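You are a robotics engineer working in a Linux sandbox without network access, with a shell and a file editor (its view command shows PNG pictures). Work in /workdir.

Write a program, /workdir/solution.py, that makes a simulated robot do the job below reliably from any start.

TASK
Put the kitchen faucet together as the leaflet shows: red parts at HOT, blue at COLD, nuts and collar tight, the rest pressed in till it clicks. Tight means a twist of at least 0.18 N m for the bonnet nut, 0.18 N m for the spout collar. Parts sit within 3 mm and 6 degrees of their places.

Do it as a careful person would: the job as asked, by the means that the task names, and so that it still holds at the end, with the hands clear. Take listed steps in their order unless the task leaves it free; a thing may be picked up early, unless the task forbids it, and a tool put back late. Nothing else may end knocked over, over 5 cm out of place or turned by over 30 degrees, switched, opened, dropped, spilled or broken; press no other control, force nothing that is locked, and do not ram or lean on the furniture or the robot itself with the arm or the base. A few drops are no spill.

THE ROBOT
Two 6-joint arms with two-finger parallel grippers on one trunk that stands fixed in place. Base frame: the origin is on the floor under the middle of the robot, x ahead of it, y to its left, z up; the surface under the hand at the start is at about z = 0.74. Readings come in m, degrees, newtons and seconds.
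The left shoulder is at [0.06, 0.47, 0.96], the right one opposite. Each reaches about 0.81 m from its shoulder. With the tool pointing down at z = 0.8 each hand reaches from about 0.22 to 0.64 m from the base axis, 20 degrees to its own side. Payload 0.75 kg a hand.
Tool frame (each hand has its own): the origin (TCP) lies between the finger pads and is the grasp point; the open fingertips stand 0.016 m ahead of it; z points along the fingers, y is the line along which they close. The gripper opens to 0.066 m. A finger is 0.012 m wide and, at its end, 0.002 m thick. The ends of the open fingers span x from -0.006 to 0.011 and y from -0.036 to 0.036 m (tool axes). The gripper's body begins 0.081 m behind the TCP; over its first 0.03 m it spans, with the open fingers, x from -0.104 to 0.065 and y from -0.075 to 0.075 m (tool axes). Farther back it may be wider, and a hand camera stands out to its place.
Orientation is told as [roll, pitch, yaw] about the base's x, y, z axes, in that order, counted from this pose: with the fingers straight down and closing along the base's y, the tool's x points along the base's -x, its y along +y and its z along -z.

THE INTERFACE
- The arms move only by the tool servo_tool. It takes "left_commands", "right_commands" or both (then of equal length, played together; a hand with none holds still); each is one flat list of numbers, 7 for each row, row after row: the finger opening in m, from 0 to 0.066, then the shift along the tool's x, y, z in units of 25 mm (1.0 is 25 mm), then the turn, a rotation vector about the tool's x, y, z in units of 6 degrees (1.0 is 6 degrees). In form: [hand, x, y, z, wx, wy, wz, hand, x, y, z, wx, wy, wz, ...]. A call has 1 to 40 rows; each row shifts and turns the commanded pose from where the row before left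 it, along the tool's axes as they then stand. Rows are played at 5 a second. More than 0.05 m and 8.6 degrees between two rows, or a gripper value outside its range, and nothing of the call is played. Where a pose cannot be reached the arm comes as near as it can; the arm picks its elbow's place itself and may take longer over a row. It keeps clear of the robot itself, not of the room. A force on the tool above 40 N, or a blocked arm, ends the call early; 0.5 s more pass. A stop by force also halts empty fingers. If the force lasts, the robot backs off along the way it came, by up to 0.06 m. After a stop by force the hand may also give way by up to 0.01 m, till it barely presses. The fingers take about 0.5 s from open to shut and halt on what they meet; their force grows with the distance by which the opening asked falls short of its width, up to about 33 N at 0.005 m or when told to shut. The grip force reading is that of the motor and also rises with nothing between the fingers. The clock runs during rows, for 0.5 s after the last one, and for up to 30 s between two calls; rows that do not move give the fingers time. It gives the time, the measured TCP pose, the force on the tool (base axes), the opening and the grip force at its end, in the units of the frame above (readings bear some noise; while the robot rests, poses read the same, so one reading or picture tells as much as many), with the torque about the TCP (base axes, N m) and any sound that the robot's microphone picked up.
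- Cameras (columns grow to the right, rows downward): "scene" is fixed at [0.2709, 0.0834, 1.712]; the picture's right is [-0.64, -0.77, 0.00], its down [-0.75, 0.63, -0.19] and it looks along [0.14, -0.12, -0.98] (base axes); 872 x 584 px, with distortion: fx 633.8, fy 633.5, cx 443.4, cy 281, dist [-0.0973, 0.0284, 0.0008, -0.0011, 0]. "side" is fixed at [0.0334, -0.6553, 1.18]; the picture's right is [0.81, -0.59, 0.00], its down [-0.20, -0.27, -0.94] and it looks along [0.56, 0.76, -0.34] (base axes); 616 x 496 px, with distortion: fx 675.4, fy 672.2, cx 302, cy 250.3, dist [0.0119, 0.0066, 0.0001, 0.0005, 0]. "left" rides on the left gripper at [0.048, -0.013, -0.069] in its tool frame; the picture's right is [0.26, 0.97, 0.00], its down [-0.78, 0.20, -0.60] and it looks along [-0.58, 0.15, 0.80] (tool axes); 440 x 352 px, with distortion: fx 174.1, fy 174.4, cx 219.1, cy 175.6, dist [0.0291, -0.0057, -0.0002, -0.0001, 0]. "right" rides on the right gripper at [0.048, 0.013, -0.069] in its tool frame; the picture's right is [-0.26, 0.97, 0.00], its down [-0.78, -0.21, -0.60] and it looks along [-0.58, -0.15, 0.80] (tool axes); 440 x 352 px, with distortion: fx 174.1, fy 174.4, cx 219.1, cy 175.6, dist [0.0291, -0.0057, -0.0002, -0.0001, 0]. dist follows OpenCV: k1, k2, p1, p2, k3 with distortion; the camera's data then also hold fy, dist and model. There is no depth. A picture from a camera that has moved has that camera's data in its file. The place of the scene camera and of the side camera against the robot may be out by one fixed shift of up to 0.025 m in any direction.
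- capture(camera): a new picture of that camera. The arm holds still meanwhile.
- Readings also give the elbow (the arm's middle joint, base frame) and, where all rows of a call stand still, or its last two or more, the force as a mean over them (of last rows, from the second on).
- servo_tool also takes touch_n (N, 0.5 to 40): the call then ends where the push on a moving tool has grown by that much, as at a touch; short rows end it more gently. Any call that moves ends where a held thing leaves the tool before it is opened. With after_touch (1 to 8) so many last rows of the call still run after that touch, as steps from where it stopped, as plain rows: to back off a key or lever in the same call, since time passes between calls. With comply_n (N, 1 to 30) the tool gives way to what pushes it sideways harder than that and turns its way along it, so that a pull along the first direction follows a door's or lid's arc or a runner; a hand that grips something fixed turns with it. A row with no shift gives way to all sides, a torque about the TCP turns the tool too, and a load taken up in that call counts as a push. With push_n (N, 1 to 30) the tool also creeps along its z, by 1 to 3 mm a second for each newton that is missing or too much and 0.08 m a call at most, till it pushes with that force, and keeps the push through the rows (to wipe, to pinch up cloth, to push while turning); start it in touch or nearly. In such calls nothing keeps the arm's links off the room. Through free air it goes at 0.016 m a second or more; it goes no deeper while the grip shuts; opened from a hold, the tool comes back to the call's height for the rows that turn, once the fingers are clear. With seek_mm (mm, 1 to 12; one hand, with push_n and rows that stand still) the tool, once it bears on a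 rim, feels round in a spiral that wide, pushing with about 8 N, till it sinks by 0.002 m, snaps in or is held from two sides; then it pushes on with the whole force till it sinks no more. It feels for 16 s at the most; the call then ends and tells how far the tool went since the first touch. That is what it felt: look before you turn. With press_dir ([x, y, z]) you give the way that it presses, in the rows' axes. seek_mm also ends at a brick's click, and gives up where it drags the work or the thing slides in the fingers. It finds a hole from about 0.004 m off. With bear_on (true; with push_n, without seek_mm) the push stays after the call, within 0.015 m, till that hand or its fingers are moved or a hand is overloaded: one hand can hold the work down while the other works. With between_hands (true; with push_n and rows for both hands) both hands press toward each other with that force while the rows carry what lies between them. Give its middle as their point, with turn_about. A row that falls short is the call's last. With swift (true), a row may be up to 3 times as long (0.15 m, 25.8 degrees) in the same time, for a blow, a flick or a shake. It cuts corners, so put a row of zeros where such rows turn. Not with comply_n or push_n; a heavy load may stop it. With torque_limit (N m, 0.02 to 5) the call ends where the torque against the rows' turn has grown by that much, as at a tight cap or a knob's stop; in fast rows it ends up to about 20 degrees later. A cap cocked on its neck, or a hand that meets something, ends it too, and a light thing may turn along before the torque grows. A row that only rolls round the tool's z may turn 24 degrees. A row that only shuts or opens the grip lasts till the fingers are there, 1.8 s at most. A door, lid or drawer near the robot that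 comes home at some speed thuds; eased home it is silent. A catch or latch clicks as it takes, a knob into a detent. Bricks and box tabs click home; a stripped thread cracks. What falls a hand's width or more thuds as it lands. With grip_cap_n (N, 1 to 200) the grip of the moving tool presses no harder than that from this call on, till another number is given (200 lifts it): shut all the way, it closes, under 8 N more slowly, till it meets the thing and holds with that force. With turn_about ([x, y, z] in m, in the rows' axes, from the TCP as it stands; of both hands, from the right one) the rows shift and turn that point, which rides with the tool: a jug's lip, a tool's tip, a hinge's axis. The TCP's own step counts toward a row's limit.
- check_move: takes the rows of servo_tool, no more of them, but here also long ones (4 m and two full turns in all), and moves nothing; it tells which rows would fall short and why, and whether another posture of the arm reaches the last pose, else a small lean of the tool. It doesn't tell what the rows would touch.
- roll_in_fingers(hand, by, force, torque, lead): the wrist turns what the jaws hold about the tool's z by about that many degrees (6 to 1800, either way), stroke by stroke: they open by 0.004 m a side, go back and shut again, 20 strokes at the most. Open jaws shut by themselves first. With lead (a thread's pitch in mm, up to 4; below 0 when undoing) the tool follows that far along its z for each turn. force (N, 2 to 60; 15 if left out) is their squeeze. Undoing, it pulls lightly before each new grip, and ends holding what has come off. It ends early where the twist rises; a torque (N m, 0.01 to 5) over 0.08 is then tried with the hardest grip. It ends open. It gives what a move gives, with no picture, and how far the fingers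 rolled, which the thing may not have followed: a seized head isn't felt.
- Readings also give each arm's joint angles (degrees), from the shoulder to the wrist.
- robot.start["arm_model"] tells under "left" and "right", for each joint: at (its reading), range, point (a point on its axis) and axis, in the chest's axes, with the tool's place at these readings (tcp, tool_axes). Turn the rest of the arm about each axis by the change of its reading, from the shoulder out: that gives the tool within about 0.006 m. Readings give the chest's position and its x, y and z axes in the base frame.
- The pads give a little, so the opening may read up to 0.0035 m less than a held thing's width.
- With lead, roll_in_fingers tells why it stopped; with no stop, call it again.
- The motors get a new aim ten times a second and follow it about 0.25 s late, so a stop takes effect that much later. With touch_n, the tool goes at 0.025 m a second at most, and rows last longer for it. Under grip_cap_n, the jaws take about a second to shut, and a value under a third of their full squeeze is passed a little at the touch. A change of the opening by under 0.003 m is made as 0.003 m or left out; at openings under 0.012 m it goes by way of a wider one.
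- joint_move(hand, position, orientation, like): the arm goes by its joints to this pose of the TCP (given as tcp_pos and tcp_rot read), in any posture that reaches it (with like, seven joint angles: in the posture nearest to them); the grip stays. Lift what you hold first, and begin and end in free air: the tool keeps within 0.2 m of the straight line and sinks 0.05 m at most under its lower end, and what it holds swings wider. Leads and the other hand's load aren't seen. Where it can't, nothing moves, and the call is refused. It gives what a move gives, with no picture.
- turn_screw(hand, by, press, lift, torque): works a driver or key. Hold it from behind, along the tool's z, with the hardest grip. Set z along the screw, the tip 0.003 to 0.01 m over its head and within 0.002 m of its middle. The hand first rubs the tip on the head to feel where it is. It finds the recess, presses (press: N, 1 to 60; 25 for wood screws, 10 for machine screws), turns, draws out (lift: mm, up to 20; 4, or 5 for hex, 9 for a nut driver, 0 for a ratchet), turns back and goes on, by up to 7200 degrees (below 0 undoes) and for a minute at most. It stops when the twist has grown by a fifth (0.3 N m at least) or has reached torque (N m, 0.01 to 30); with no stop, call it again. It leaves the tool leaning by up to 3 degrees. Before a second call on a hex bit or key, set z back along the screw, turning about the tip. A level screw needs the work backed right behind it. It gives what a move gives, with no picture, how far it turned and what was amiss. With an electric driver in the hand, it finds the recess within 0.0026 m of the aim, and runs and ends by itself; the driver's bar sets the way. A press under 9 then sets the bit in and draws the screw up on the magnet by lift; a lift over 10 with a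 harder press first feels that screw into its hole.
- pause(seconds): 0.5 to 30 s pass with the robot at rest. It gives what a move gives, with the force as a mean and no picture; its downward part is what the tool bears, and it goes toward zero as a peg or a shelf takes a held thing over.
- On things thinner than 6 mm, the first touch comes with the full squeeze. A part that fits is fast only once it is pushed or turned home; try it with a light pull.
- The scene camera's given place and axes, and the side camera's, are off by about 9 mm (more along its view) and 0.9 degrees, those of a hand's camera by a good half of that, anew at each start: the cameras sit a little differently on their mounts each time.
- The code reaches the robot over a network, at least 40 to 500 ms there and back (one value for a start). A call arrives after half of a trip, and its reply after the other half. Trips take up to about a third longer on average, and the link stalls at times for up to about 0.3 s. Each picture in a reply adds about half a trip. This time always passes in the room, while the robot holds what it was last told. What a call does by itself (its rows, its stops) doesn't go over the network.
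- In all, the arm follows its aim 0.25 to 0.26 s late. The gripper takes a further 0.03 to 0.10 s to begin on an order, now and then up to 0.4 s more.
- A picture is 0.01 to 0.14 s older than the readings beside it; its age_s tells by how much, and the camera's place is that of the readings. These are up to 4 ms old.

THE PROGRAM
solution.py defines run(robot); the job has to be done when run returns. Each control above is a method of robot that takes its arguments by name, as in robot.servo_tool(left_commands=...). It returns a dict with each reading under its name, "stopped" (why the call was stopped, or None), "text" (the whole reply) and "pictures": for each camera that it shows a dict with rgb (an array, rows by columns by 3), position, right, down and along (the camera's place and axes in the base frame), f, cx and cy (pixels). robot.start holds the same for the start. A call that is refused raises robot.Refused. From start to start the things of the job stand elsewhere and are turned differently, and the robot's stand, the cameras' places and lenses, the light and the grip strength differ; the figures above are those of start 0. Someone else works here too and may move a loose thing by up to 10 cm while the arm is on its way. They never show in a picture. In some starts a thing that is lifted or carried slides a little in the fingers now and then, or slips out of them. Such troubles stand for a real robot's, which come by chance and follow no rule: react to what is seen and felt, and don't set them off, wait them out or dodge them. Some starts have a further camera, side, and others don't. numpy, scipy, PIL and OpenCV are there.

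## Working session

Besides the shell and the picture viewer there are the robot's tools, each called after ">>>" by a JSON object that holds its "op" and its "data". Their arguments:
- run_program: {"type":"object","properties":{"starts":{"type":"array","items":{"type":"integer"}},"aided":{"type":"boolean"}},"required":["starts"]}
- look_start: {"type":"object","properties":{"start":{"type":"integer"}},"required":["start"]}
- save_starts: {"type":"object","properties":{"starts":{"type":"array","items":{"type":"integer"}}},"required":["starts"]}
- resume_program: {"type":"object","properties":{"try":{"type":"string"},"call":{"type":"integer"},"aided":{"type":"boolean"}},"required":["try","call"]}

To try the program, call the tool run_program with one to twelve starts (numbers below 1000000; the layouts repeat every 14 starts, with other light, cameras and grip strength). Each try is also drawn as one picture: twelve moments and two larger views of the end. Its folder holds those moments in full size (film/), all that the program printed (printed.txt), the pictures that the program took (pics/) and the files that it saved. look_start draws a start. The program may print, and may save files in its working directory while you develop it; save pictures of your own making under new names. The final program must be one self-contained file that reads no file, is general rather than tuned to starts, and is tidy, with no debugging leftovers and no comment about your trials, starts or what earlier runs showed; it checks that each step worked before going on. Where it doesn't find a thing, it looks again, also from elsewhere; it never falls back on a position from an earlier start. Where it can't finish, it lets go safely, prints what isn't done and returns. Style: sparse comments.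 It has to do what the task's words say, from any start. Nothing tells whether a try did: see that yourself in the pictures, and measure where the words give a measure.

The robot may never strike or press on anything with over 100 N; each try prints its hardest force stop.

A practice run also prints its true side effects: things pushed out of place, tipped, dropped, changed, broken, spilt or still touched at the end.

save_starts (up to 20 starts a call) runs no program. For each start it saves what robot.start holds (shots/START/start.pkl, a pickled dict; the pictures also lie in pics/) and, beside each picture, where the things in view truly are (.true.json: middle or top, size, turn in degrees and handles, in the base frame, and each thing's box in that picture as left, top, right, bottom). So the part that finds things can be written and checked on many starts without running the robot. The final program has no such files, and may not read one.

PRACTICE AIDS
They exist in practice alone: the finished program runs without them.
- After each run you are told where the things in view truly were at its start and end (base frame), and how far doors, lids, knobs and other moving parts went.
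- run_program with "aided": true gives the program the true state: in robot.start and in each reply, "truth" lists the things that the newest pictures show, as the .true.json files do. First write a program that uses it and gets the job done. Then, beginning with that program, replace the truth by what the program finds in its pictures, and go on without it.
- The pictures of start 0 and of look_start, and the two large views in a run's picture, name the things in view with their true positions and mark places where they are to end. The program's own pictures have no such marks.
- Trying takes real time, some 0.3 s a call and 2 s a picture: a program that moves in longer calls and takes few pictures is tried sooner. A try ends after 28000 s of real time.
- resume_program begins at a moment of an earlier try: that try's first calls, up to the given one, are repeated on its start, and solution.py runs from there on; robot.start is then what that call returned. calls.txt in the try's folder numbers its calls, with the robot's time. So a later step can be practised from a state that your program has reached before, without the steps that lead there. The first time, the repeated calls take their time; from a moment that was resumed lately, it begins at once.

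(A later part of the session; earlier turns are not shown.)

```bash
cd /workdir && cat src/a* src/b*
```

```text
"""Puts the kitchen faucet together.

Each hand's camera is calibrated on the faucet's body and on the hand's own fingers, and all poses are kept in the
faucet's frame: its origin is on the floor under the middle port, with HOT toward +y. Parts are found by fitting
their edges, measured again in the fingers, and checked by sight once they are pressed or screwed home."""

import contextlib
import copy
import itertools

import cv2
import numpy as np
from numpy.linalg import inv, norm, solve
from scipy.sparse.csgraph import dijkstra
from scipy.spatial.transform import Rotation

MM, DEG = 1e-3, np.pi / 180
UP = np.array([0., 0., 1.])
DOWNWARD = np.diag([-1., 1., -1.])


# ---------------------------------------------------------------- geometry

def expm(v):
    return cv2.Rodrigues(np.asarray(v, float))[0]


def logm(R):
    return Rotation.from_matrix(R).as_rotvec()


def pose(p=(0, 0, 0), R=np.eye(3)):
    T = np.eye(4)
    T[:3, :3], T[:3, 3] = R, p
    return T


def twist(v):
    return pose(v[:3], expm(v[3:]))


def untwist(T):
    return np.r_[T[:3, 3], logm(T[:3, :3])]


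def upright(p, yaw=0.):
    return pose(p, expm(UP * yaw))


def apply(T, P):
    return np.asarray(P) @ T[:3, :3].T + T[:3, 3]


def adjoint(T):
    """Carries a small twist from T's own frame to the outer one."""
    R = T[:3, :3]
    return np.block([[R, np.cross(T[:3, 3], R.T).T], [np.zeros((3, 3)), R]])


def nearest_rotation(columns):
    u, _, v = np.linalg.svd(np.array(columns, float).T)
    return u @ v


def spread(mm, deg):
    """Covariance of a pose from its standard deviations."""
    return np.diag(np.r_[np.ones(3) * mm * MM, np.ones(3) * deg * DEG] ** 2)


def wrap(a, period=2 * np.pi):
    return (a + period / 2) % period - period / 2


def first(items):
    return items[0]


def heading(a):
    return np.array([np.cos(a), np.sin(a), 0.])


def bearing(d):
    return np.arctan2(d[1], d[0])


def yaw_of(T):
    return np.arctan2(T[1, 0] - T[0, 1], T[0, 0] + T[1, 1])


def tilt_of(T):
    return np.arctan2(norm(T[:2, 2]), T[2, 2])


def hand_pose(p, azimuth, lean=0.):
    """Tool pose with the fingers down, leaning toward the azimuth."""
    return pose(p, expm(UP * azimuth) @ expm([0, -lean, 0]) @ DOWNWARD)


# ---------------------------------------------------------------- edge fitting

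ANY, RED, BLUE, BRASS, GREY, DARK, WHITE = range(7)
HUES = np.array([[0, 0, 0], [1, -.7, -.3], [-.8, 0, .8], [.45, .45, -.9], [-.8, 0, .8],
                 [-.33, -.33, -.33], [.33, .33, .33]])


class Picture:
    def __init__(self, data):
        self.rgb = cv2.GaussianBlur(data["rgb"].astype(np.float32), (0, 0), .6)
        self.f = np.array([data["f"], data.get("fy", data["f"])])
        self.centre = np.array([data["cx"], data["cy"]])
        self.dist = np.array(data.get("dist", np.zeros(5)))
        self.T = pose(data["position"], nearest_rotation([data[k] for k in ("right", "down", "along")]))
        self.free = np.ones(self.rgb.shape[:2], np.uint8)

    def slopes(self, blur):
        """Gradients of the tint and of the brightness, along the columns and the rows."""
        known = self.__dict__.setdefault("known", {})
        if blur not in known:
            image = cv2.GaussianBlur(self.rgb, (0, 0), blur)
            light = image.mean(2, keepdims=True) + 10
            known[blur] = [cv2.Sobel(np.dstack([image / light, np.log(light)]), cv2.CV_32F, *d) / 8 for d in ((1, 0), (0, 1))]
        return known[blur]

    def pixels(self, X):
        n = np.clip(X[..., :2] / np.maximum(X[..., 2:], 1e-4), -1.9, 1.9)
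        x, y, k = n[..., 0], n[..., 1], self.dist
        r = x * x + y * y
        g = 1 + r * (k[0] + r * k[1])
        return np.stack([x * g + 2 * k[2] * x * y + k[3] * (r + 2 * x * x),
                         y * g + 2 * k[3] * x * y + k[2] * (r + 2 * y * y)], -1) * self.f + self.centre

    def shows(self, X, u):
        h, w = self.free.shape
        i, j = np.round(u[..., 1]).astype(int), np.round(u[..., 0]).astype(int)
        inside = (X[..., 2] > .008) & (i > 1) & (j > 1) & (i < h - 2) & (j < w - 2)
        return inside & (self.free[np.clip(i, 0, h - 1), np.clip(j, 0, w - 1)] > 0)

    def sample(self, u, image=None):
        u = u.astype(np.float32)
        return cv2.remap(self.rgb if image is None else image, u[..., 0], u[..., 1],
                         cv2.INTER_LINEAR, borderMode=cv2.BORDER_REPLICATE)

    def cover(self, X, margin=3):
        """Marks the hull of points in the camera's frame as hidden."""
        hull = cv2.convexHull(np.round(self.pixels(X)).astype(np.int32))
        cv2.fillConvexPoly(self.free, hull, 0)
        cv2.polylines(self.free, [hull], True, 0, 2 * margin)

    def project(self, T, edges):
        """Pixels, outward normals and visibility of edge points."""
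        P, tangent, outward, _ = edges
        X = apply(T, P)
        u = self.pixels(X)
        t, o = (self.pixels(apply(T, P + 1e-4 * d)) - u for d in (tangent, outward))
        n = np.c_[t[:, 1], -t[:, 0]] / (norm(t, axis=1)[:, None] + 1e-12)
        return u, n * np.where((n * o).sum(1) < 0, -1, 1)[:, None], self.shows(X, u)

    def probe(self, u, n, kind, reach):
        """Offset along each normal to the likeliest edge, and its weight."""
        s = np.arange(-reach - 1, reach + 1.01, .5)
        side = np.c_[-n[:, 1], n[:, 0]]
        line = sum(self.sample(u[:, None] + n[:, None] * s[:, None] + a * side[:, None]) for a in (-1, 0, 1)) / 3
        light = line.mean(2)
        step = (line[:, :-2] - line[:, 2:]) / (light.mean(1)[:, None, None] + 15)
        tint = line / (light[..., None] + 10)
        along = lambda g: np.maximum(np.einsum("nsc,nc->ns", g, HUES[kind]), 0)
        e = np.where(np.isin(kind, (RED, BLUE, DARK, WHITE))[:, None], along(step), norm(step, axis=2) / 1.7)
        if reach > 2.5:
            e = np.where(((kind > ANY) & (kind < DARK))[:, None], along(tint[:, :-2] - tint[:, 2:]), e)
        peak = (e[:, 1:-1] >= e[:, :-2]) & (e[:, 1:-1] > e[:, 2:])
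        score = peak * np.sqrt(e[:, 1:-1]) * np.exp(-(s[2:-2] / reach) ** 2)
        i, j = np.arange(len(u)), score.argmax(1) + 1
        a, b, c = e[i, j - 1], e[i, j], e[i, j + 1]
        offset = s[j + 1] + .5 * np.clip(.5 * (a - c) / np.minimum(a - 2 * b + c, -1e-9), -.5, .5)
        return offset, (score.max(1) > 0) * b ** 2 / (b ** 2 + .05 ** 2)


class Fit:
    """Fits a model's edges to views, given as pairs of a picture and its camera's pose.

    T is the model's pose and cov how far it may be off, in its own frame."""

    def __init__(self, views, model, T, cov, reaches=(4, 3, 2, 1.5, 1.5)):
        x, prior = np.zeros(6), inv(cov)
        self.T, self.info, self.quality, self.support = T, np.zeros((6, 6)), 0., 0.
        for reach in reaches:
            found = [self.match(pic, inv(camera) @ T, x, model, reach) for pic, camera in views]
            found = [f for f in found if f]
            if not found:
                return
            misses = lambda x: np.concatenate([f[0](x) for f in found])
            weight = np.concatenate([f[1] for f in found])
            r, sigma, step = misses(x), max(.3, reach / 4), np.zeros(6)
            J = np.stack([(misses(x + e * 1e-5) - r) / 1e-5 for e in np.eye(6)], 1)
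            for power in (1, 1, 2, 2):
                w = weight / (1 + ((r + J @ step) / sigma) ** 2) ** power / (2 * sigma) ** 2
                H = J.T @ (J * w[:, None])
                step = -solve(H + prior, J.T @ (w * r) + prior @ x)
            x = x + step
        hits = weight * (abs(misses(x)) < .8)
        self.T, self.info, self.quality, self.support = T @ twist(x), H, hits.mean(), hits.sum()

    @property
    def score(self):
        return self.quality * self.support

    @staticmethod
    def match(pic, T, x, model, reach):
        edges = model(inv(T @ twist(x))[:3, 3])
        u, n, ok = pic.project(T @ twist(x), edges)
        if ok.sum() < 8:
            return None
        P, u, n = edges[0][ok], u[ok], n[ok]
        offset, weight = pic.probe(u, n, edges[3][ok], reach)
        target = u + n * offset[:, None]
        return lambda x: ((pic.pixels(apply(T @ twist(x), P)) - target) * n).sum(1), weight


def evidence(pic, T, model, moves, blur, most):
    """Edge evidence for a model at T in the camera's frame after each of the moves."""
    edges = model(inv(T)[:3, 3])
    edges = [e[::len(e) // most + 1] for e in edges]
    n, kind = pic.project(T, edges)[1], edges[3]
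    tinted = (kind > ANY) & (kind < DARK)
    mix = np.c_[HUES[kind] * tinted[:, None], np.where(kind == DARK, -.5, .5) * ~tinted]
    scores = []
    for chunk in np.array_split(T @ moves, len(moves) // 2000 + 1):
        X = (edges[0] @ chunk[:, :3, :3].transpose(0, 2, 1) + chunk[:, None, :3, 3]).astype(np.float32)
        u = pic.pixels(X)
        gx, gy = (np.einsum("mnc,nc->mn", pic.sample(u, slope), mix) for slope in pic.slopes(blur))
        across, along = -gx * n[:, 0] - gy * n[:, 1], abs(gx * n[:, 1] - gy * n[:, 0])
        across, along = np.where(kind == ANY, abs(across) / 2, across), np.where(kind == ANY, along / 2, along / 4)
        gain = np.sqrt(np.clip(across, 0, .1)) - np.sqrt(np.minimum(along, .1)) - .01
        scores.append((gain * pic.shows(X, u)).mean(1))
    return np.concatenate(scores)


def peaks(poses, scores, count, apart):
    """The best of the poses, each some way off the others."""
    scores = scores.copy()
    for _ in range(min(count, len(scores))):
        best = poses[scores.argmax()]
        yield best
        scores[(abs(poses - best)[:, :3] / [20 * apart, 20 * apart, 20 * apart, apart]).max((1, 2)) < 1] = -np.inf


def search(views, model, T, cov, moves, tries=3, blur=1., reaches=(3, 2, 1.5, 1.5)):
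    """The best fit among the most promising of the moves."""
    scores = sum(evidence(pic, inv(camera) @ T, model, moves, blur, 400) for pic, camera in views)
    fits = [Fit(views, model, T @ move, cov, reaches) for move in peaks(moves, scores, tries, 3 * MM)]
    return max(fits, key=lambda f: f.score)


def scan(pics, model, low, high, z, yaws, count):
    """Likely poses of an upright model in a rectangle, by all the pictures that show it."""
    poses, scores, tile = [], [], .064
    shifts = lattice(*[np.arange(-.03, .031, .004)] * 2, [0], [0])
    for x, y in itertools.product(*(np.arange(a + tile / 2, b + tile / 2, tile) for a, b in zip(low, high))):
        near = []
        for pic in pics:
            X = apply(inv(pic.T), shifts[::51, :3, 3] + [x, y, z])
            if (pic.shows(X, pic.pixels(X)) & (norm(X, axis=1) < .5)).any():
                near.append(pic)
        for yaw in yaws if near else []:
            T, moves = upright([x, y, z], yaw), upright([0, 0, 0], -yaw) @ shifts @ upright([0, 0, 0], yaw)
            poses.append(T @ moves)
            total = sum(evidence(pic, inv(pic.T) @ T, model, moves, 1.5, 48) for pic in near)
            scores.append(total / np.sqrt(len(near) + 1))
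    return list(peaks(np.concatenate(poses), np.concatenate(scores), count, .02)) if poses else []


def lattice(*ranges):
    """All moves by x, y, z and yaw from four lists."""
    x, y, z, a = (g.ravel() for g in np.meshgrid(*ranges))
    moves = np.tile(np.eye(4), (len(x), 1, 1))
    moves[:, :3, 3] = np.c_[x, y, z]
    moves[:, :2, :2] = np.c_[np.cos(a), -np.sin(a), np.sin(a), np.cos(a)].reshape(-1, 2, 2)
    return moves


def span(half, step):
    n = int(round(half / step))
    return np.arange(-n, n + 1) * step


# A model maps the eye's place to its visible edges: points, tangents, outward directions, kinds.

def segment(a, b, outward, kind, step=2 * MM):
    a, b = np.array(a, float), np.array(b, float)
    n = max(1, int(norm(b - a) / step + .437))
    P = a + (b - a) * (np.arange(n)[:, None] + .5) / n
    return P, np.tile((b - a) / norm(b - a), (n, 1)), np.tile(outward, (n, 1)), np.full(n, kind)


def ring(centre, r, kind, n=32):
    a = np.arange(n) * 2 * np.pi / n
    out = np.c_[np.cos(a), np.sin(a), 0 * a]
    return centre + r * out, np.cross(UP, out), out, np.full(n, kind)


def flanks(centre, r, z0, z1, eye, kind):
    d = eye[:2] - centre[:2]
    if norm(d) < 1.1 * r:
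        return []
    outs = [heading(bearing(d) + s * np.arccos(r / norm(d))) for s in (1, -1)]
    return [segment(centre + r * o + z0 * UP, centre + r * o + z1 * UP, o, kind) for o in outs]


def joined(pieces):
    return [np.concatenate(x) for x in zip(*pieces)]


def placed(T, edges):
    return apply(T, edges[0]), edges[1] @ T[:3, :3].T, edges[2] @ T[:3, :3].T, edges[3]


def behind_cylinder(P, eye, centre, r, z0, z1):
    d, q = eye - P + 1e-9, P - centre
    a, b, c = (d[:, :2] ** 2).sum(1), (q * d)[:, :2].sum(1), (q[:, :2] ** 2).sum(1) - r * r
    root = np.sqrt(np.maximum(b * b - a * c, 0))
    ends = np.sort((np.array([z0, z1]) - q[:, 2:]) / d[:, 2:])
    return np.minimum(np.minimum((root - b) / a, ends[:, 1]), 1) > np.maximum(np.maximum(-(root + b) / a, ends[:, 0]), 0)


def behind_box(P, eye, low, high):
    a, b = ((np.array(c) - P) / (eye - P + 1e-9) for c in (low, high))
    return np.minimum(np.maximum(a, b).min(1), 1) > np.maximum(np.minimum(a, b).max(1), 0)
```

```bash
cd /workdir && cat src/c*
```

```text
# ---------------------------------------------------------------- shapes

TABLE, SLAB, DECK, PORT_TOP = .74, .7908, .8098, .835
SLAB_BOX, DECK_BOX = (np.array([(-x, -y, 0), (x, y, z)]) for x, y, z in ((.0643, .159, SLAB), (.031, .135, DECK)))
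BENCH, SHELF = ((-.27, -.35), (.12, .34)), np.array([.03, .36])
HOT, MIDDLE, COLD = (np.array([0, y, 0.]) for y in (.1016, 0, -.1016))
PORTS = [(HOT, 13.95 * MM, 10.13 * MM), (MIDDLE, 15.45 * MM, 12.2 * MM), (COLD, 13.95 * MM, 10.13 * MM)]


def rectangle(x0, x1, y0, y1, z):
    corners = np.array([(x0, y0, z), (x1, y0, z), (x1, y1, z), (x0, y1, z)])
    for a, b in zip(corners, np.roll(corners, 1, 0)):
        yield a, b, (a + b) / 2 - corners.mean(0)


def faucet_body(eye):
    pieces = []
    for a, b, out in rectangle(*SLAB_BOX.T[:2].ravel(), SLAB):
        drop = .02 * UP * ((eye - a) @ out > 0)
        pieces.append(segment(a - drop, b - drop, out / 20 - drop, GREY, 5 * MM))
    for s, kind in ((1, RED), (-1, BLUE)):
        pieces += [segment(*side, kind, 2.5 * MM) for side in rectangle(-.05875, -.03673, s * .0766, s * .1266, SLAB)]
    for centre, outer, bore in PORTS:
        top = centre + PORT_TOP * UP
        rim = ring(top, outer, BRASS)
        rim[3][rim[2] @ (eye - top) > outer] = ANY
        pieces += [rim, ring(top, bore, ANY)] + flanks(centre, outer, DECK + .003, PORT_TOP - .002, eye, BRASS)
    edges = joined(pieces)
    hidden = behind_box(edges[0], eye, DECK_BOX[0] + SLAB * UP, DECK_BOX[1] + MM * UP)
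    for centre, outer, _ in PORTS:
        hidden |= behind_cylinder(edges[0], eye, centre, outer - .4 * MM, SLAB, PORT_TOP - .4 * MM)
    return [e[~hidden] for e in edges]


def finger_section(width, side, back):
    """Corners of a finger's cross-section, so many mm behind its tip."""
    front, rear = 8.33 + .2 * back, -1.5 - .359 * back
    inner, outer = (side * (width / 2 / MM + y) for y in (.101 * back, 1.71 + .448 * back))
    return np.c_[[front, front, rear, rear], [inner, outer, outer, inner], np.full(4, 15.8 - back)] * MM


def fingers(width):
    def model(eye):
        pieces = []
        for side in (1, -1):
            tip, near, far = (finger_section(width, side, back) for back in (0, 22, 45))
            faces = side * np.cross(near - tip, np.roll(tip, -1, 0) - tip)
            faces /= norm(faces, axis=1)[:, None]
            seen = ((eye - tip) * faces).sum(1) > 0
            for i in range(4):
                if seen[i] != seen[i - 1]:
                    pieces.append(segment(tip[i], (near if i in (1, 2) else far)[i], faces[i] + faces[i - 1], DARK, 1.5 * MM))
                if seen[i]:
                    pieces.append(segment(tip[i], tip[(i + 1) % 4], UP, DARK))
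        return joined(pieces)
    return model


def gripper_hulls(width):
    for side in (1, -1):
        yield np.r_[finger_section(width, side, 0), finger_section(width, side, 72)]
        yield np.array([(x, side * (width / 2 + y), z) for x in (-.03, .021)
                        for y, z in ((.008, -.036), (.026, -.036), (.036, -.05), (.036, -.075), (.01, -.075))])
    yield np.array(list(itertools.product((-.1, .0), (-.075, .075), (-.069, -.072))))


def grid(low, high, step):
    return np.array(list(itertools.product(*(np.linspace(a, b, int((b - a) / step) + 2) for a, b in zip(low, high)))))


GRIPPER_BODY = np.concatenate([grid(*box) for box in (
    ((-30, -76, -105), (26, 76, -80), 14), ((-116, -26, -137), (-60, 26, -96), 14), ((-60, -16, -135), (-30, 16, -105), 17),
    ((26, -27, -92), (66, 27, -62), 14), ((-35, -35, -230), (35, 35, -105), 24))]) * MM


def gripper_points(width):
    blades = [finger_section(width, side, back) for side in (1, -1) for back in (0, 4, 9, 15, 22, 30, 40, 50)]
    knuckle = grid((-.03, width / 2 + .008, -.075), (.021, width / 2 + .032, -.042), .018)
    return np.concatenate([GRIPPER_BODY, knuckle, knuckle * [1, -1, 1], *blades, *((b + np.roll(b, 1, 0)) / 2 for b in blades)])


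def outside(excess):
    """Signed distance from a box, given how far a point exceeds it along each axis."""
    return norm(np.maximum(excess, 0), axis=-1) + np.minimum(excess.max(-1), 0)


def box_distance(P, low, high):
    return outside(np.maximum(np.array(low) - P, P - high))


def cylinder_distance(P, r, z0, z1):
    return outside(np.c_[norm(P[:, :2], axis=1) - r, np.maximum(z0 - P[:, 2], P[:, 2] - z1)])


NEAR, ROUND, FAR = 1, 0, -1


class Part:
    """A round part, in mm from its foot: solids (radius, from, to), rims (radius, height, kind, side),
    walls and coloured bands (radius, from, to, kind), and the bore's radius at the foot and at the top."""

    period, tilt, rest = 0., 0., np.eye(4)

    def __init__(self, name, solids, rims, walls=(), bands=(), bores=()):
        self.name, self.solids, self.bores = name, np.array(solids) * MM, np.array(bores) * MM
        self.rims = [(r * MM, z * MM, kind, side) for r, z, kind, side in rims]
        self.walls, self.bands = ([(r * MM, z0 * MM, z1 * MM, kind) for r, z0, z1, kind in each] for each in (walls, bands))
        self.radius, _, self.height = self.solids.max(0)
        self.points = np.concatenate(self.hulls())

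    def pieces(self, eye):
        for r, z, kind, side in self.rims:
            rim = ring(z * UP, r, kind, 16 + 2 * int(r / MM))
            yield [e[side * (rim[2] @ eye - r) >= 0] for e in rim]
        for r, z0, z1, kind in self.walls:
            yield from flanks(np.zeros(3), r, z0, z1, eye, kind)
        yield from self.limbs(eye)

    def limbs(self, eye):
        return []

    def stripes(self, eye):
        for r, z0, z1, kind in self.bands:
            for z, end in ((z0, -UP), (z1, UP)):
                P, tangent, out, kinds = ring(z * UP, r, kind, 48)
                yield [e[out @ eye > r] for e in (P, tangent, np.tile(end, (48, 1)), kinds)]

    def hides(self, P, eye):
        cores = self.solids + np.array([-.5, .3, -1.5]) * MM
        return np.any([behind_cylinder(P, eye, np.zeros(3), *core) for core in cores], 0)

    def hulls(self):
        return [np.r_[ring(z0 * UP, r, 0, 12)[0], ring(z1 * UP, r, 0, 12)[0]] for r, z0, z1 in self.solids]

    def distance(self, P):
        return np.min([cylinder_distance(P, *solid) for solid in self.solids], 0)

    def __call__(self, eye):
        edges = joined(self.pieces(eye))
        seen = ~self.hides(edges[0], eye)
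        return [e[seen] for e in edges]


class Handle(Part):
    """A cross handle, whose balls and spokes show edges of some kind at some radii."""

    period = np.pi / 2
    balls = [23.8 * MM * heading(a) + 22 * MM * UP for a in np.arange(4) * np.pi / 2]

    def __init__(self, ball, spoke, kind):
        super().__init__("cross handle", [(14.3, 0, 2), (11, 2, 32.1)], [(11, 32.1, GREY, ROUND), (4.5, 31.3, ANY, ROUND)])
        self.ball, self.spoke, self.kind = ball * MM, spoke * MM, kind

    def limbs(self, eye):
        for ball in self.balls:
            out = ball * [1, 1, 0] / norm(ball[:2])
            across = np.cross(out, eye - ball) / norm(np.cross(out, eye - ball))
            for side in (across, -across):
                end = ball + self.spoke * side
                yield segment(end - .012 * out, end - .005 * out, side, self.kind, 1.5 * MM)
            along = np.cross(eye - ball, across) / norm(eye - ball)
            a = np.radians(np.arange(-120, 121, 24))[:, None]
            rim = np.cos(a) * along + np.sin(a) * across
            yield ball + self.ball * rim, np.cos(a) * across - np.sin(a) * along, rim, np.full(len(a), self.kind)

    def hulls(self):
        cube = np.array(list(itertools.product((-.005, .005), repeat=3)))
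        return super().hulls() + [np.r_[ball + cube, ball * [0, 0, 1] + cube] for ball in self.balls]

    def distance(self, P):
        return np.minimum(super().distance(P), cylinder_distance(P, .029, .017, .027))


class Spout(Part):
    """The gooseneck, with its outlet toward -x."""

    period, tube, seal, bend, shoulder, outlet = 2 * np.pi, .0089, .0203, .055, .1515, np.array([-.11, 0, 0])

    def __init__(self, name, lowest):
        a = np.linspace(0, np.pi, 50)[:, None]
        rise = np.arange(lowest, self.shoulder, .003)[:, None]
        self.line = np.r_[rise * UP, self.bend * (np.cos(a) - 1) * [1, 0, 0] + (self.shoulder + self.bend * np.sin(a)) * UP,
                          self.outlet + np.arange(.148, .131, -.003)[:, None] * UP]
        super().__init__(name, [(8.9, 0, 217)], [])

    def pieces(self, eye):
        along = np.gradient(self.line, axis=0)
        along /= norm(along, axis=1)[:, None]
        toward = eye - self.line
        toward -= along * (toward * along).sum(1)[:, None]
        far = norm(toward, axis=1)[:, None]
        k = np.minimum(self.tube / far, .9)
        for side in (1, -1):
            out = (side * np.cross(along, toward) * np.sqrt(1 - k * k) + k * toward) / far
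            yield self.line + self.tube * out, along, out, np.full(len(out), ANY)
        yield from flanks(self.outlet, .0108, .114, .129, eye, ANY)

    def slip(self, pic, T):
        """How far up from a pose, in the camera's frame, the upper O-ring puts the spout. Unseen, it's below the picture."""
        z = np.arange(-.03, .05, .0005)
        near = np.array([heading(bearing(inv(T)[:3, 3]) + a) for a in span(.6, .3)])
        X = apply(T, self.tube * near[:, None] + z[:, None] * UP)
        u = pic.pixels(X)
        shown, light = pic.shows(X, u)[2], np.log(pic.sample(u).mean((0, 2)) + 10)
        step = (np.roll(light, -2) - np.roll(light, 2)) * shown
        edges = z[2:-2][(step > np.maximum(np.roll(step, -1), .3))[2:-2] & (step >= np.roll(step, 1))[2:-2]]
        return (edges.max() if len(edges) else z[shown.argmax()] - .005) - self.seal

    def hides(self, P, eye):
        return np.zeros(len(P), bool)

    def hulls(self):
        line = np.r_[np.zeros((1, 3)), self.line[::5], [self.outlet + .122 * UP]]
        ball = np.r_[np.eye(3), -np.eye(3)] * .011
        return [np.r_[a + ball, b + ball] for a, b in zip(line, line[1:])]

    def distance(self, P):
        x, z = P[:, 0] + self.bend, P[:, 2] - self.shoulder
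        legs = np.minimum(np.hypot(x - self.bend, np.maximum(-P[:, 2], 0)),
                          np.hypot(x + self.bend, np.maximum(.122 - P[:, 2], 0)))
        return np.hypot(np.where(z > 0, np.hypot(x, z) - self.bend, legs), P[:, 1]) - .011


class Stance:
    """A way in which a part can lie on the table. Rest is its pose over the place where it lies."""

    def __init__(self, shape, kinds, tilt, spin=0):
        self.shape, self.kinds, self.height = shape, kinds, shape.height
        self.tilt, self.period = tilt * DEG, 2 * np.pi * (tilt % 180 > 0)
        R = expm([0, self.tilt, 0]) @ expm(UP * spin * DEG)
        x, _, z = R @ shape.points.T
        self.rest = pose([-(x.min() + x.max()) / 2, 0, -z.min()], R)

    def __call__(self, eye):
        eye, pieces = apply(inv(self.rest), eye), []
        for (r, z0, z1), kind in zip(self.shape.solids, self.kinds):
            pieces += flanks(np.zeros(3), r, z0, z1, eye, kind)
            for z, end in ((z0, -UP), (z1, UP)):
                P, tangent, out, kinds = ring(z * UP, r, kind, 16 + 2 * int(r / MM))
                pieces.append([e[(out @ eye > r) | ((eye - z * UP) @ end > 0)] for e in (P, tangent, out + end, kinds)])
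        ends = zip(self.shape.bores, (0, self.shape.height), (-UP, UP))
        pieces += [ring(z * UP, r, ANY, 16 + 2 * int(r / MM)) for r, z, end in ends if (eye - z * UP) @ end > 0]
        edges = joined([*pieces, *self.shape.limbs(eye)])
        edges[3][self.shape.hides(edges[0], 2 * edges[0] - eye)] = ANY
        edges = joined([edges, *self.shape.stripes(eye)])
        seen = ~self.shape.hides(edges[0], eye)
        return placed(self.rest, [e[seen] for e in edges])


class Board:
    """A wooden block that parts come in."""

    period, tilt, rest = 2 * np.pi, 0., np.eye(4)

    def __init__(self, name, x, y, z):
        self.name, self.box = name, np.array([(-x, -y, 0), (x, y, z)]) * MM

    def distance(self, P):
        return box_distance(P, *self.box)

    def __call__(self, eye):
        return joined(segment(*side, ANY, 5 * MM) for side in rectangle(*self.box.T[:2].ravel(), self.box[1, 2]))


def cartridge(name, colour):
    return Part(name, [(10, 0, 25), (12.45, 25, 28), (8.2, 28, 40), (3.9, 40, 56)],
                [(3.25, 56, ANY, ROUND), (8, 38.4, colour, FAR), (8.2, 28, colour, NEAR), (3.9, 40, ANY, NEAR),
                 (12.45, 28, ANY, ROUND), (12.45, 25, ANY, NEAR)],
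                [(3.9, 41, 55, ANY), (8.2, 29, 38, colour), (10, 15, 24, ANY)],
                [(10, 4, 7, colour), (10, 17, 20, colour), (8.2, 28.3, 39.7, colour)])


def button(name, colour):
    return Part(name, [(3.5, 0, 5), (9.1, 5, 14)], [(9, 14, colour, FAR), (9, 5, colour, NEAR)], [(9.1, 6, 13, colour)])


RED_CARTRIDGE, BLUE_CARTRIDGE = cartridge("red cartridge", RED), cartridge("blue cartridge", BLUE)
RED_BUTTON, BLUE_BUTTON = button("red button", RED), button("blue button", BLUE)
NUT = Part("bonnet nut", [(17, 16, 18.2), (18.9, 0, 16)],
           [(17, 18.2, ANY, ROUND), (8.55, 16.8, ANY, ROUND), (18.9, 1.2, BRASS, NEAR)], [(18.9, 2, 15, BRASS)], bores=(14.4, 8.55))
COLLAR = Part("spout collar", [(18.5, 23, 25.1), (20.4, 0, 23)], [(18.45, 25.1, GREY, ROUND), (9.72, 23.95, ANY, ROUND)],
              bores=(15.9, 9.72))
HANDLE, RAISED_HANDLE = Handle(4.8, 2.8, GREY), Handle(5.9, 3.9, ANY)  # near the table, the chrome's outline mirrors the wood
BUSHING = Part("spout bushing", [(12, 0, 20), (13.6, 20, 29)],
               [(13.5, 29, WHITE, FAR), (13.3, 29, ANY, NEAR), (9.1, 29, DARK, ROUND), (13.6, 20, ANY, NEAR)],
               [(13.6, 21, 28, ANY)])
SPOUT, BARE_SPOUT = Spout("spout", .05), Spout("spout", .003)
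SPOUT_BOARD, CARTRIDGE_BOARD = Board("spout board", 95, 36, 44), Board("cartridge board", 102, 40, 18)

# How many there are of each shape, the holes in the boards that parts come in (mm), and where to look first for the others.
STOCK = [(CARTRIDGE_BOARD, 1), (SPOUT_BOARD, 1), (SPOUT, 1), (NUT, 2), (COLLAR, 1), (HANDLE, 2),
         (BUSHING, 1), (RED_CARTRIDGE, 1), (BLUE_CARTRIDGE, 1), (RED_BUTTON, 1), (BLUE_BUTTON, 1)]
HOLES = {SPOUT: (SPOUT_BOARD, (75, 18, 2)), BUSHING: (SPOUT_BOARD, (-76, -16, 24)),
         RED_CARTRIDGE: (CARTRIDGE_BOARD, (-72, 0, 4)), BLUE_CARTRIDGE: (CARTRIDGE_BOARD, (-17, 0, 4)),
         RED_BUTTON: (CARTRIDGE_BOARD, (33, 0, 13)), BLUE_BUTTON: (CARTRIDGE_BOARD, (78, 0, 13))}
ZONES = {CARTRIDGE_BOARD: ((-.2, .15), (.11, .34)), SPOUT_BOARD: ((-.14, -.33), (.11, -.14)), HANDLE: ((-.27, -.35), (-.04, .34))}
STANCES = {shape: [Stance(shape, kinds, tilt) for tilt in tilts] for shape, kinds, tilts in (
    (BUSHING, (GREY, GREY), (0, 85, 180)), (NUT, (BRASS, BRASS), (0, 90, 180)), (COLLAR, (GREY, GREY), (0, 90, 180)),
    (RED_CARTRIDGE, (ANY, ANY, RED, ANY), (0, 84)), (BLUE_CARTRIDGE, (ANY, ANY, BLUE, ANY), (0, 84)),
    (RED_BUTTON, (RED, RED), (0, 41, 90, 180)), (BLUE_BUTTON, (BLUE, BLUE), (0, 41, 90, 180)))}
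STANCES[HANDLE] = [HANDLE] + [Stance(HANDLE, (GREY, GREY), *angles) for angles in ((45, 11), (45, -11), (56, 45))]
# Tilts from which a part that is let go drops into a stance nearer to upright.
BRINKS = {BUSHING: (16, 115), NUT: (25, 102), COLLAR: (22, 106), HANDLE: (18,),
          RED_CARTRIDGE: (8,), BLUE_CARTRIDGE: (8,), RED_BUTTON: (110,), BLUE_BUTTON: (110,)}
```

```bash
cd /workdir && cat src/d*
```

```text
# ---------------------------------------------------------------- one arm

class Trouble(Exception):
    """A step went wrong and may be tried again."""


class Lost(Trouble):
    """A thing isn't where it was taken to be."""


JOINTS = [0, 1, 3, 4, 5, 6]
OPEN, SHUT = .066, .003
PLATFORM = .15, .82  # front and top of the robot's own stand
PAD, WRIST = np.array([.0034, 0, .011]), np.array([0, 0, -.2])  # the middle of the grip and of the wrist, in the tool's frame
SAG = np.array([0, 1.19, .57, 0, .05, 0]) * DEG
FRICTION = np.array([.25, .7, .38, .12, .08, .29]) * DEG
STIFFNESS = np.array([43, 262, 222, 75, 38, 10.4])
CALIBRATION_PRIOR = 1 / np.r_[.04, .04, .003, [2.5 * DEG] * 6, [6 * MM] * 3, [.5 * DEG] * 3] ** 2
VIEW_NOISE = spread(.35, .12)


def find_faucet(pic, model, cov):
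    """The faucet's fit in a picture whose pose is known to within a covariance, or None."""
    cov, slab = adjoint(pic.T) @ cov @ adjoint(pic.T).T, adjoint(pose(SLAB * UP))
    doubt = np.sqrt(np.diag(inv(slab) @ cov @ inv(slab).T)[:3].max())
    fit, vague = Fit([(pic, pic.T)], model, np.eye(4), cov), doubt > 4 * MM
    if vague or fit.quality < .6:
        wide = span(np.clip(2 * doubt, .024, .12), .004)
        moves = lattice(wide, wide, [0], span((12 if vague else 4) * DEG, 2 * DEG))
        loose = cov + slab @ spread(6, 1) @ slab.T
        far = search([(pic, pic.T)], model, np.eye(4), loose, moves, 5, 1.5, (9, 6, 4, 3, 2, 1.5, 1.5))
        if far.score > fit.score + (0 if vague else 20 + fit.score / 4):
            fit = far
    if fit.support > 40 and fit.quality > max(.52 - fit.support / 2000, .4):
        return fit


class Arm:
    """Moves one arm in the faucet's frame, calibrated by what its camera sees."""

    def __init__(self, robot, side):
        self.robot, self.side, self.sign = robot, side, 1 if side == "left" else -1
        start, model = robot.start, robot.start["arm_model"][side]
        chest = pose(start["chest position"], nearest_rotation(start["chest axes"]))
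        self.zero = np.radians(model["at"])[JOINTS]
        self.limits = np.radians(model["range"])[JOINTS] + np.array([3, -3]) * DEG
        self.points = apply(chest, np.array(model["point"])[JOINTS])
        axes = np.array(model["axis"])[JOINTS] @ chest[:3, :3].T
        self.axes = axes / norm(axes, axis=1)[:, None]
        self.rest = chest @ pose(model["tcp"], nearest_rotation(model["tool_axes"]))
        self.base, self.errors, self.sightings = pose([-.5, 0, 0]), np.zeros(15), {}
        self.cov, self.fix = np.diag(1 / CALIBRATION_PRIOR), np.eye(4)
        self.sounds, self.failures = [], []
        self.read(start)
        self.mount = inv(self.chain(self.q)[0]) @ Picture(start["pictures"][side]).T
        self.finger_fit = self.thing = self.held = self.gripped = None
        self.opening, self.sag, self.drift, self.rub = OPEN, SAG.copy(), np.zeros(6), np.zeros(6)
        self.aim, self.load = self.q - SAG, np.zeros(3)

    # Kinematics

    def chain(self, q):
        """Tool pose and Jacobian in the base frame, as the motors reckon them."""
        T, points, axes = np.eye(4), [], []
        for point, axis, turn in zip(self.points, self.axes, q - self.zero):
            points.append(apply(T, point))
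            axes.append(T[:3, :3] @ axis)
            R = expm(axis * turn)
            T = T @ pose(point - R @ point, R)
        T, axes = T @ self.rest, np.array(axes)
        return T, np.r_[np.cross(axes, T[:3, 3] - np.array(points)).T, axes.T]

    def forward(self, q):
        """True tool pose and Jacobian in the faucet's frame."""
        T, J = self.chain(q + self.errors[3:9])
        B = self.fix @ pose(self.errors[:3]) @ self.base
        return B @ T, np.kron(np.eye(2), B[:3, :3]) @ J

    @property
    def tool(self):
        return self.forward(self.q)[0]

    @property
    def eye(self):
        return self.mount @ twist(self.errors[9:])

    def azimuth(self, p):
        return bearing(p - apply(pose(self.errors[:3]) @ self.base, self.points[1]))

    def allows(self, q, spare=0):
        """Tells whether a posture keeps off the joints' ends, the singular postures and the robot's stand."""
        slack = min(*(q - self.limits[:, 0]), *(self.limits[:, 1] - q), q[2] - 17 * DEG, q[4] - 9 * DEG, 84 * DEG - abs(q[3]))
        if slack <= spare * 5 * DEG:
            return False
        return outside(apply(self.chain(q)[0], GRIPPER_BODY)[:, ::2] - PLATFORM).min() > .039 + spare * .007

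    def outline(self, q, body):
        """Where points that ride on the tool lie, and some round the forearm."""
        T, J = self.forward(q)
        inward = J[3:, 3] * np.sign(self.axes[3] @ (self.points[2] - self.points[4]))
        forearm = apply(T, WRIST) + np.arange(0, .24, .025)[:, None] * inward
        return np.concatenate([apply(T, body), *(forearm + .035 * d for d in np.r_[np.eye(3)[:2], -np.eye(3)])])

    def inverse(self, goal, seed=None):
        """Joint angles for a tool pose, or None if it's out of easy reach."""
        q = seed
        if seed is None:
            q = np.array([0, 25, 75, 0, 70, 0]) * DEG
            q[0] = self.azimuth(self.forward(q)[0][:3, 3]) - self.azimuth(goal[:3, 3])
            turn = self.forward(q)[0][:3, :3].T @ goal[:3, 1]
            q[5] = np.arctan2(turn[0], turn[1])
        for _ in range(25):
            T, J = self.forward(q)
            e = np.r_[goal[:3, 3] - T[:3, 3], logm(goal[:3, :3] @ T[:3, :3].T)]
            if abs(e).max() < 2e-5:
                q = wrap(q)
                return q if self.allows(q) else None
            step = solve(J.T @ J + 1e-6 * np.eye(6), J.T @ e)
            q = q + step / max(1, abs(step).max() / .4)
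        return None

    # Motion

    def read(self, reply):
        get = lambda name: np.array(reply[f"{self.side}_{name}"], float)
        q = np.radians(get("joint angles"))[JOINTS]
        T, J = self.chain(q)
        R = Rotation.from_euler("xyz", get("tcp_rot"), degrees=True).as_matrix() @ DOWNWARD
        e, w = np.r_[get("tcp_pos") - T[:3, 3], logm(R @ T[:3, :3].T)], np.repeat([100., 1.], 3)
        self.q = q + solve(J.T * w @ J + np.eye(6), J.T * w @ e)
        self.width, self.torque = float(get("width")), self.base[:3, :3] @ get("wrist_torque")
        if reply.get("heard"):
            self.sounds.append(str(reply["heard"]))

    def heft(self, q):
        """Scales sag and friction, which at the shoulder grow with the reach."""
        lever = apply(self.chain(q)[0], [0, 0, -.13]) - self.points[1]
        return np.array([1, norm(lever[:2]) / .5, 1, 1, 1, 1])

    def play(self, aims, opening=None, rest=1, **options):
        """Sends joint aims as rows of the tool's steps."""
        self.opening = self.opening if opening is None else float(np.clip(opening, 0, OPEN))
        rows, before = [], self.chain(self.aim)[0]
        for aim in [*aims, *[aims[-1] if len(aims) else self.aim] * rest]:
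            after = self.chain(aim)[0]
            step = untwist(inv(before) @ after)
            n = int(max(norm(step[:3]) / .049, norm(step[3:]) / (8.4 * DEG))) + 1
            for i in range(n):
                shift = expm(-step[3:] * i / n) @ step[:3] / n
                rows.append(([self.opening, *(shift / .025), *(step[3:] / n / (6 * DEG))], aim))
            before = after
        for i in range(0, len(rows), 40):
            reply = self.servo([round(float(x), 6) for row, _ in rows[i:i + 40] for x in row], **options)
            self.aim = rows[i:i + 40][-1][1]
            if reply["stopped"] or any("out of reach" in key for key in reply):
                self.jump(self.q)
                raise Trouble(reply["stopped"] or f"the {self.side} hand fell short")

    def servo(self, numbers, **options):
        reply = self.robot.servo_tool(**{self.side + "_commands": numbers}, **options)
        self.read(reply)
        return reply

    def seek(self):
        """Has the robot feel round for the hole under what the hand holds."""
        self.servo([self.opening, 0, 0, 0, 0, 0, 0] * 3, push_n=5, seek_mm=4, press_dir=(-self.tool[2, :3]).tolist())
        self.jump(self.q)

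    def jump(self, q):
        """Goes straight to joint angles, which also pins down the command."""
        self.drift, self.rub, self.load = np.zeros(6), np.zeros(6), np.zeros(3)
        self.aim = q - self.sag * self.heft(q)
        T = self.chain(self.aim)[0]
        angles = Rotation.from_matrix(T[:3, :3] @ DOWNWARD).as_euler("xyz", degrees=True)
        self.read(self.robot.joint_move(hand=self.side, position=T[:3, 3].tolist(), orientation=angles.tolist(),
                                        like=np.insert(np.degrees(self.aim), 2, 0).tolist()))

    def follow(self, path, load=None, tip=PAD, **options):
        """Runs through joint angles, leading each joint by its sag and friction.

        In contact, the load is the force that a point of the tool is to end up exerting."""
        aims, start, last, before = [], self.q, self.q, self.load
        self.load = np.zeros(3) + (0 if load is None else load)
        path = list(path) + [path[-1]] * (int(norm(self.load - before) / 4) + 1 - len(path))
        for i, q in enumerate(path):
            self.rub = np.clip(self.rub + (q - last) / (.04 * DEG), -1, 1)
            self.drift = self.drift * np.exp(-abs(q - last) / (3 * DEG))
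            lead, heft = np.zeros(6), self.heft(q)
            if load is not None:
                T, J = self.forward(q)
                force = before + (self.load - before) * (i + 1) / len(path)
                lead = (adjoint(pose(-T[:3, :3] @ tip)) @ J)[:3].T @ force / STIFFNESS
                self.rub = np.where(abs(q - last) < .5 * DEG, np.clip(self.rub + lead / (.1 * DEG), -1, 1), self.rub)
            aims.append(q + (FRICTION * self.rub - self.sag) * heft - self.drift + lead)
            last = q
        try:
            self.play(aims, **options)
        except Trouble:
            if load is None and self.width > SHUT:
                self.retrace([start, *path])
            raise
        if load is None:
            error = np.clip(self.q - self.aim + (FRICTION * self.rub - self.sag) * heft, -DEG, DEG)
            self.sag, self.drift = np.clip(self.sag + .2 * error / heft, SAG - .5 * DEG, SAG + .5 * DEG), .8 * error

    def retrace(self, way):
        """Goes back along a way on which the arm was stopped."""
        got = norm(np.array(way) - self.q, axis=1).argmin()
        self.follow(way[max(got - 1, 0)::-1], load=0)

    def reach(self, goal):
        q = self.inverse(goal)
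        if q is None:
            raise Trouble(f"the {self.side} hand can't reach {goal[:3, 3].round(3)}")
        return q

    def swing(self, start, end, pace):
        """Joint angles from one posture to another, eased at both ends, and how far along each is."""
        way = norm((self.forward(end)[0] - self.forward(start)[0])[:3, 3])
        s = np.linspace(0, 1, int(1.5 * max(way / pace, abs(end - start).max() / (8 * DEG))) + 2)[1:]
        s = s * s * (3 - 2 * s)
        return start + s[:, None] * (end - start), s

    def move(self, goal, pace, **options):
        """Goes to a tool pose in a straight line."""
        here, path = self.tool[:3, 3], []
        for guess, s in zip(*self.swing(self.q, self.reach(goal), pace)):
            q = self.inverse(pose(here + s * (goal[:3, 3] - here), self.forward(guess)[0][:3, :3]), guess)
            path.append(guess if q is None else q)
        self.follow(path, **options)

    def miss(self, goal, tip=PAD):
        """How far a point of the tool, and the tool's turn, fall short of a pose."""
        T = self.tool
        return np.r_[apply(goal, tip) - apply(T, tip), logm(goal[:3, :3] @ T[:3, :3].T)]

    def settle(self, goal, tip=PAD, within=.7 * MM, tries=4):
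        """Creeps up on a pose, mostly with the big joints, which take finer steps."""
        weight = 1 / np.array([.2 * MM, .2 * MM, .6 * MM, .5 * DEG, .5 * DEG, DEG]) ** 2
        for _ in range(tries):
            e = self.miss(goal, tip)
            if norm(e[:2]) < within and abs(e[2]) < 2 * within and norm(e[3:]) < DEG:
                return True
            T, J = self.forward(self.q)
            J = adjoint(pose(-T[:3, :3] @ tip)) @ J
            cost = 1 / (np.array([1, 1, 1, .5, .5, .7]) * DEG) ** 2
            for _ in range(2):
                step = solve(J.T * weight @ J + np.diag(cost), J.T * weight @ e)
                idle = abs(step) < np.array([.04, .07, .05, .3, .3, .4]) * DEG
                cost[idle] = 1e12
            self.follow([self.q + step * ~idle], rest=1)
        return False

    def grip(self, opening, **options):
        self.play([], opening, rest=3, **options)

    def fold(self):
        """Draws the hand in toward its shoulder, where it can swing freely."""
        azimuth = self.azimuth(self.tool[:3, 3])
        shoulder = apply(self.base, self.points[1]) * [1, 1, 0]
        self.jump(self.inverse(hand_pose(shoulder + .255 * heading(azimuth) + 1.04 * UP, azimuth)))

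    # Sight

    def look(self):
        pic = Picture(self.robot.capture(camera=self.side)["pictures"][self.side])
        pic.T, pic.q = self.tool @ self.eye, self.q
        for hull in gripper_hulls(self.width):
            pic.cover(apply(inv(self.eye), hull))
        return pic

    def find_fingers(self):
        """Places the camera against the open fingers."""
        pic = self.look()
        pic.free[:] = 1
        moves = lattice(span(.014, .002), span(.014, .002), span(.018, .002), [0])
        fit = search([(pic, self.mount)], fingers(self.width), np.eye(4), spread(4, .5), moves, 4, 1.5, (6, 4, 3, 2, 1.5, 1.5))
        if fit.quality < .7:
            return False
        eye = inv(fit.T) @ self.mount
        self.finger_fit = eye, inv(inv(adjoint(eye).T @ fit.info @ adjoint(eye) + np.eye(6)) + spread(.2, .15))
        self.calibrate()
        return True

    def camera_jacobian(self, q):
        T, J = self.forward(q)
        back = adjoint(inv(self.eye)) @ np.kron(np.eye(2), T[:3, :3].T)
        return T @ self.eye, np.c_[back[:, :3], back @ J, np.eye(6)]

    def calibrate(self):
        """Solves for the base's shift, the joints' offsets and the camera's mounting."""
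        self.fix = np.eye(4)
        for _ in range(3):
            terms = []
            for q, (seen, weight) in self.sightings.items():
                camera, J = self.camera_jacobian(np.array(q))
                terms.append((untwist(inv(seen) @ camera), J, weight))
            if self.finger_fit:
                terms.append((untwist(inv(self.finger_fit[0]) @ self.eye), np.eye(15)[9:], self.finger_fit[1]))
            step = np.zeros(15)
            for robust in (0, .1, .1, .1):
                A, b = np.diag(CALIBRATION_PRIOR), CALIBRATION_PRIOR * self.errors
                for e, J, W in terms:
                    left = e + J @ step
                    JW = J.T @ W / (1 + robust * left @ W @ left)
                    A, b = A + JW @ J, b + JW @ e
                step = -solve(A, b)
            self.errors, self.cov = self.errors + step, inv(A)
            if abs(step).max() < 5e-4:
                break

    def register(self, pic, model=faucet_body):
        """Refines the calibration, and the picture's pose, by the faucet in it."""
        pic.T, J = self.camera_jacobian(pic.q)
        fit = find_faucet(pic, model, 2 * J @ self.cov @ J.T + 8 * VIEW_NOISE)
        if not fit:
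            return False
        seen = inv(fit.T) @ pic.T
        weight = inv(inv(adjoint(seen).T @ fit.info @ adjoint(seen) + np.eye(6)) + VIEW_NOISE)
        self.sightings[tuple(pic.q)] = seen, weight
        self.calibrate()
        camera = self.camera_jacobian(pic.q)[0]
        pic.T = camera @ twist(VIEW_NOISE @ weight @ untwist(inv(camera) @ seen))
        self.fix = pic.T @ inv(camera)
        return True
```

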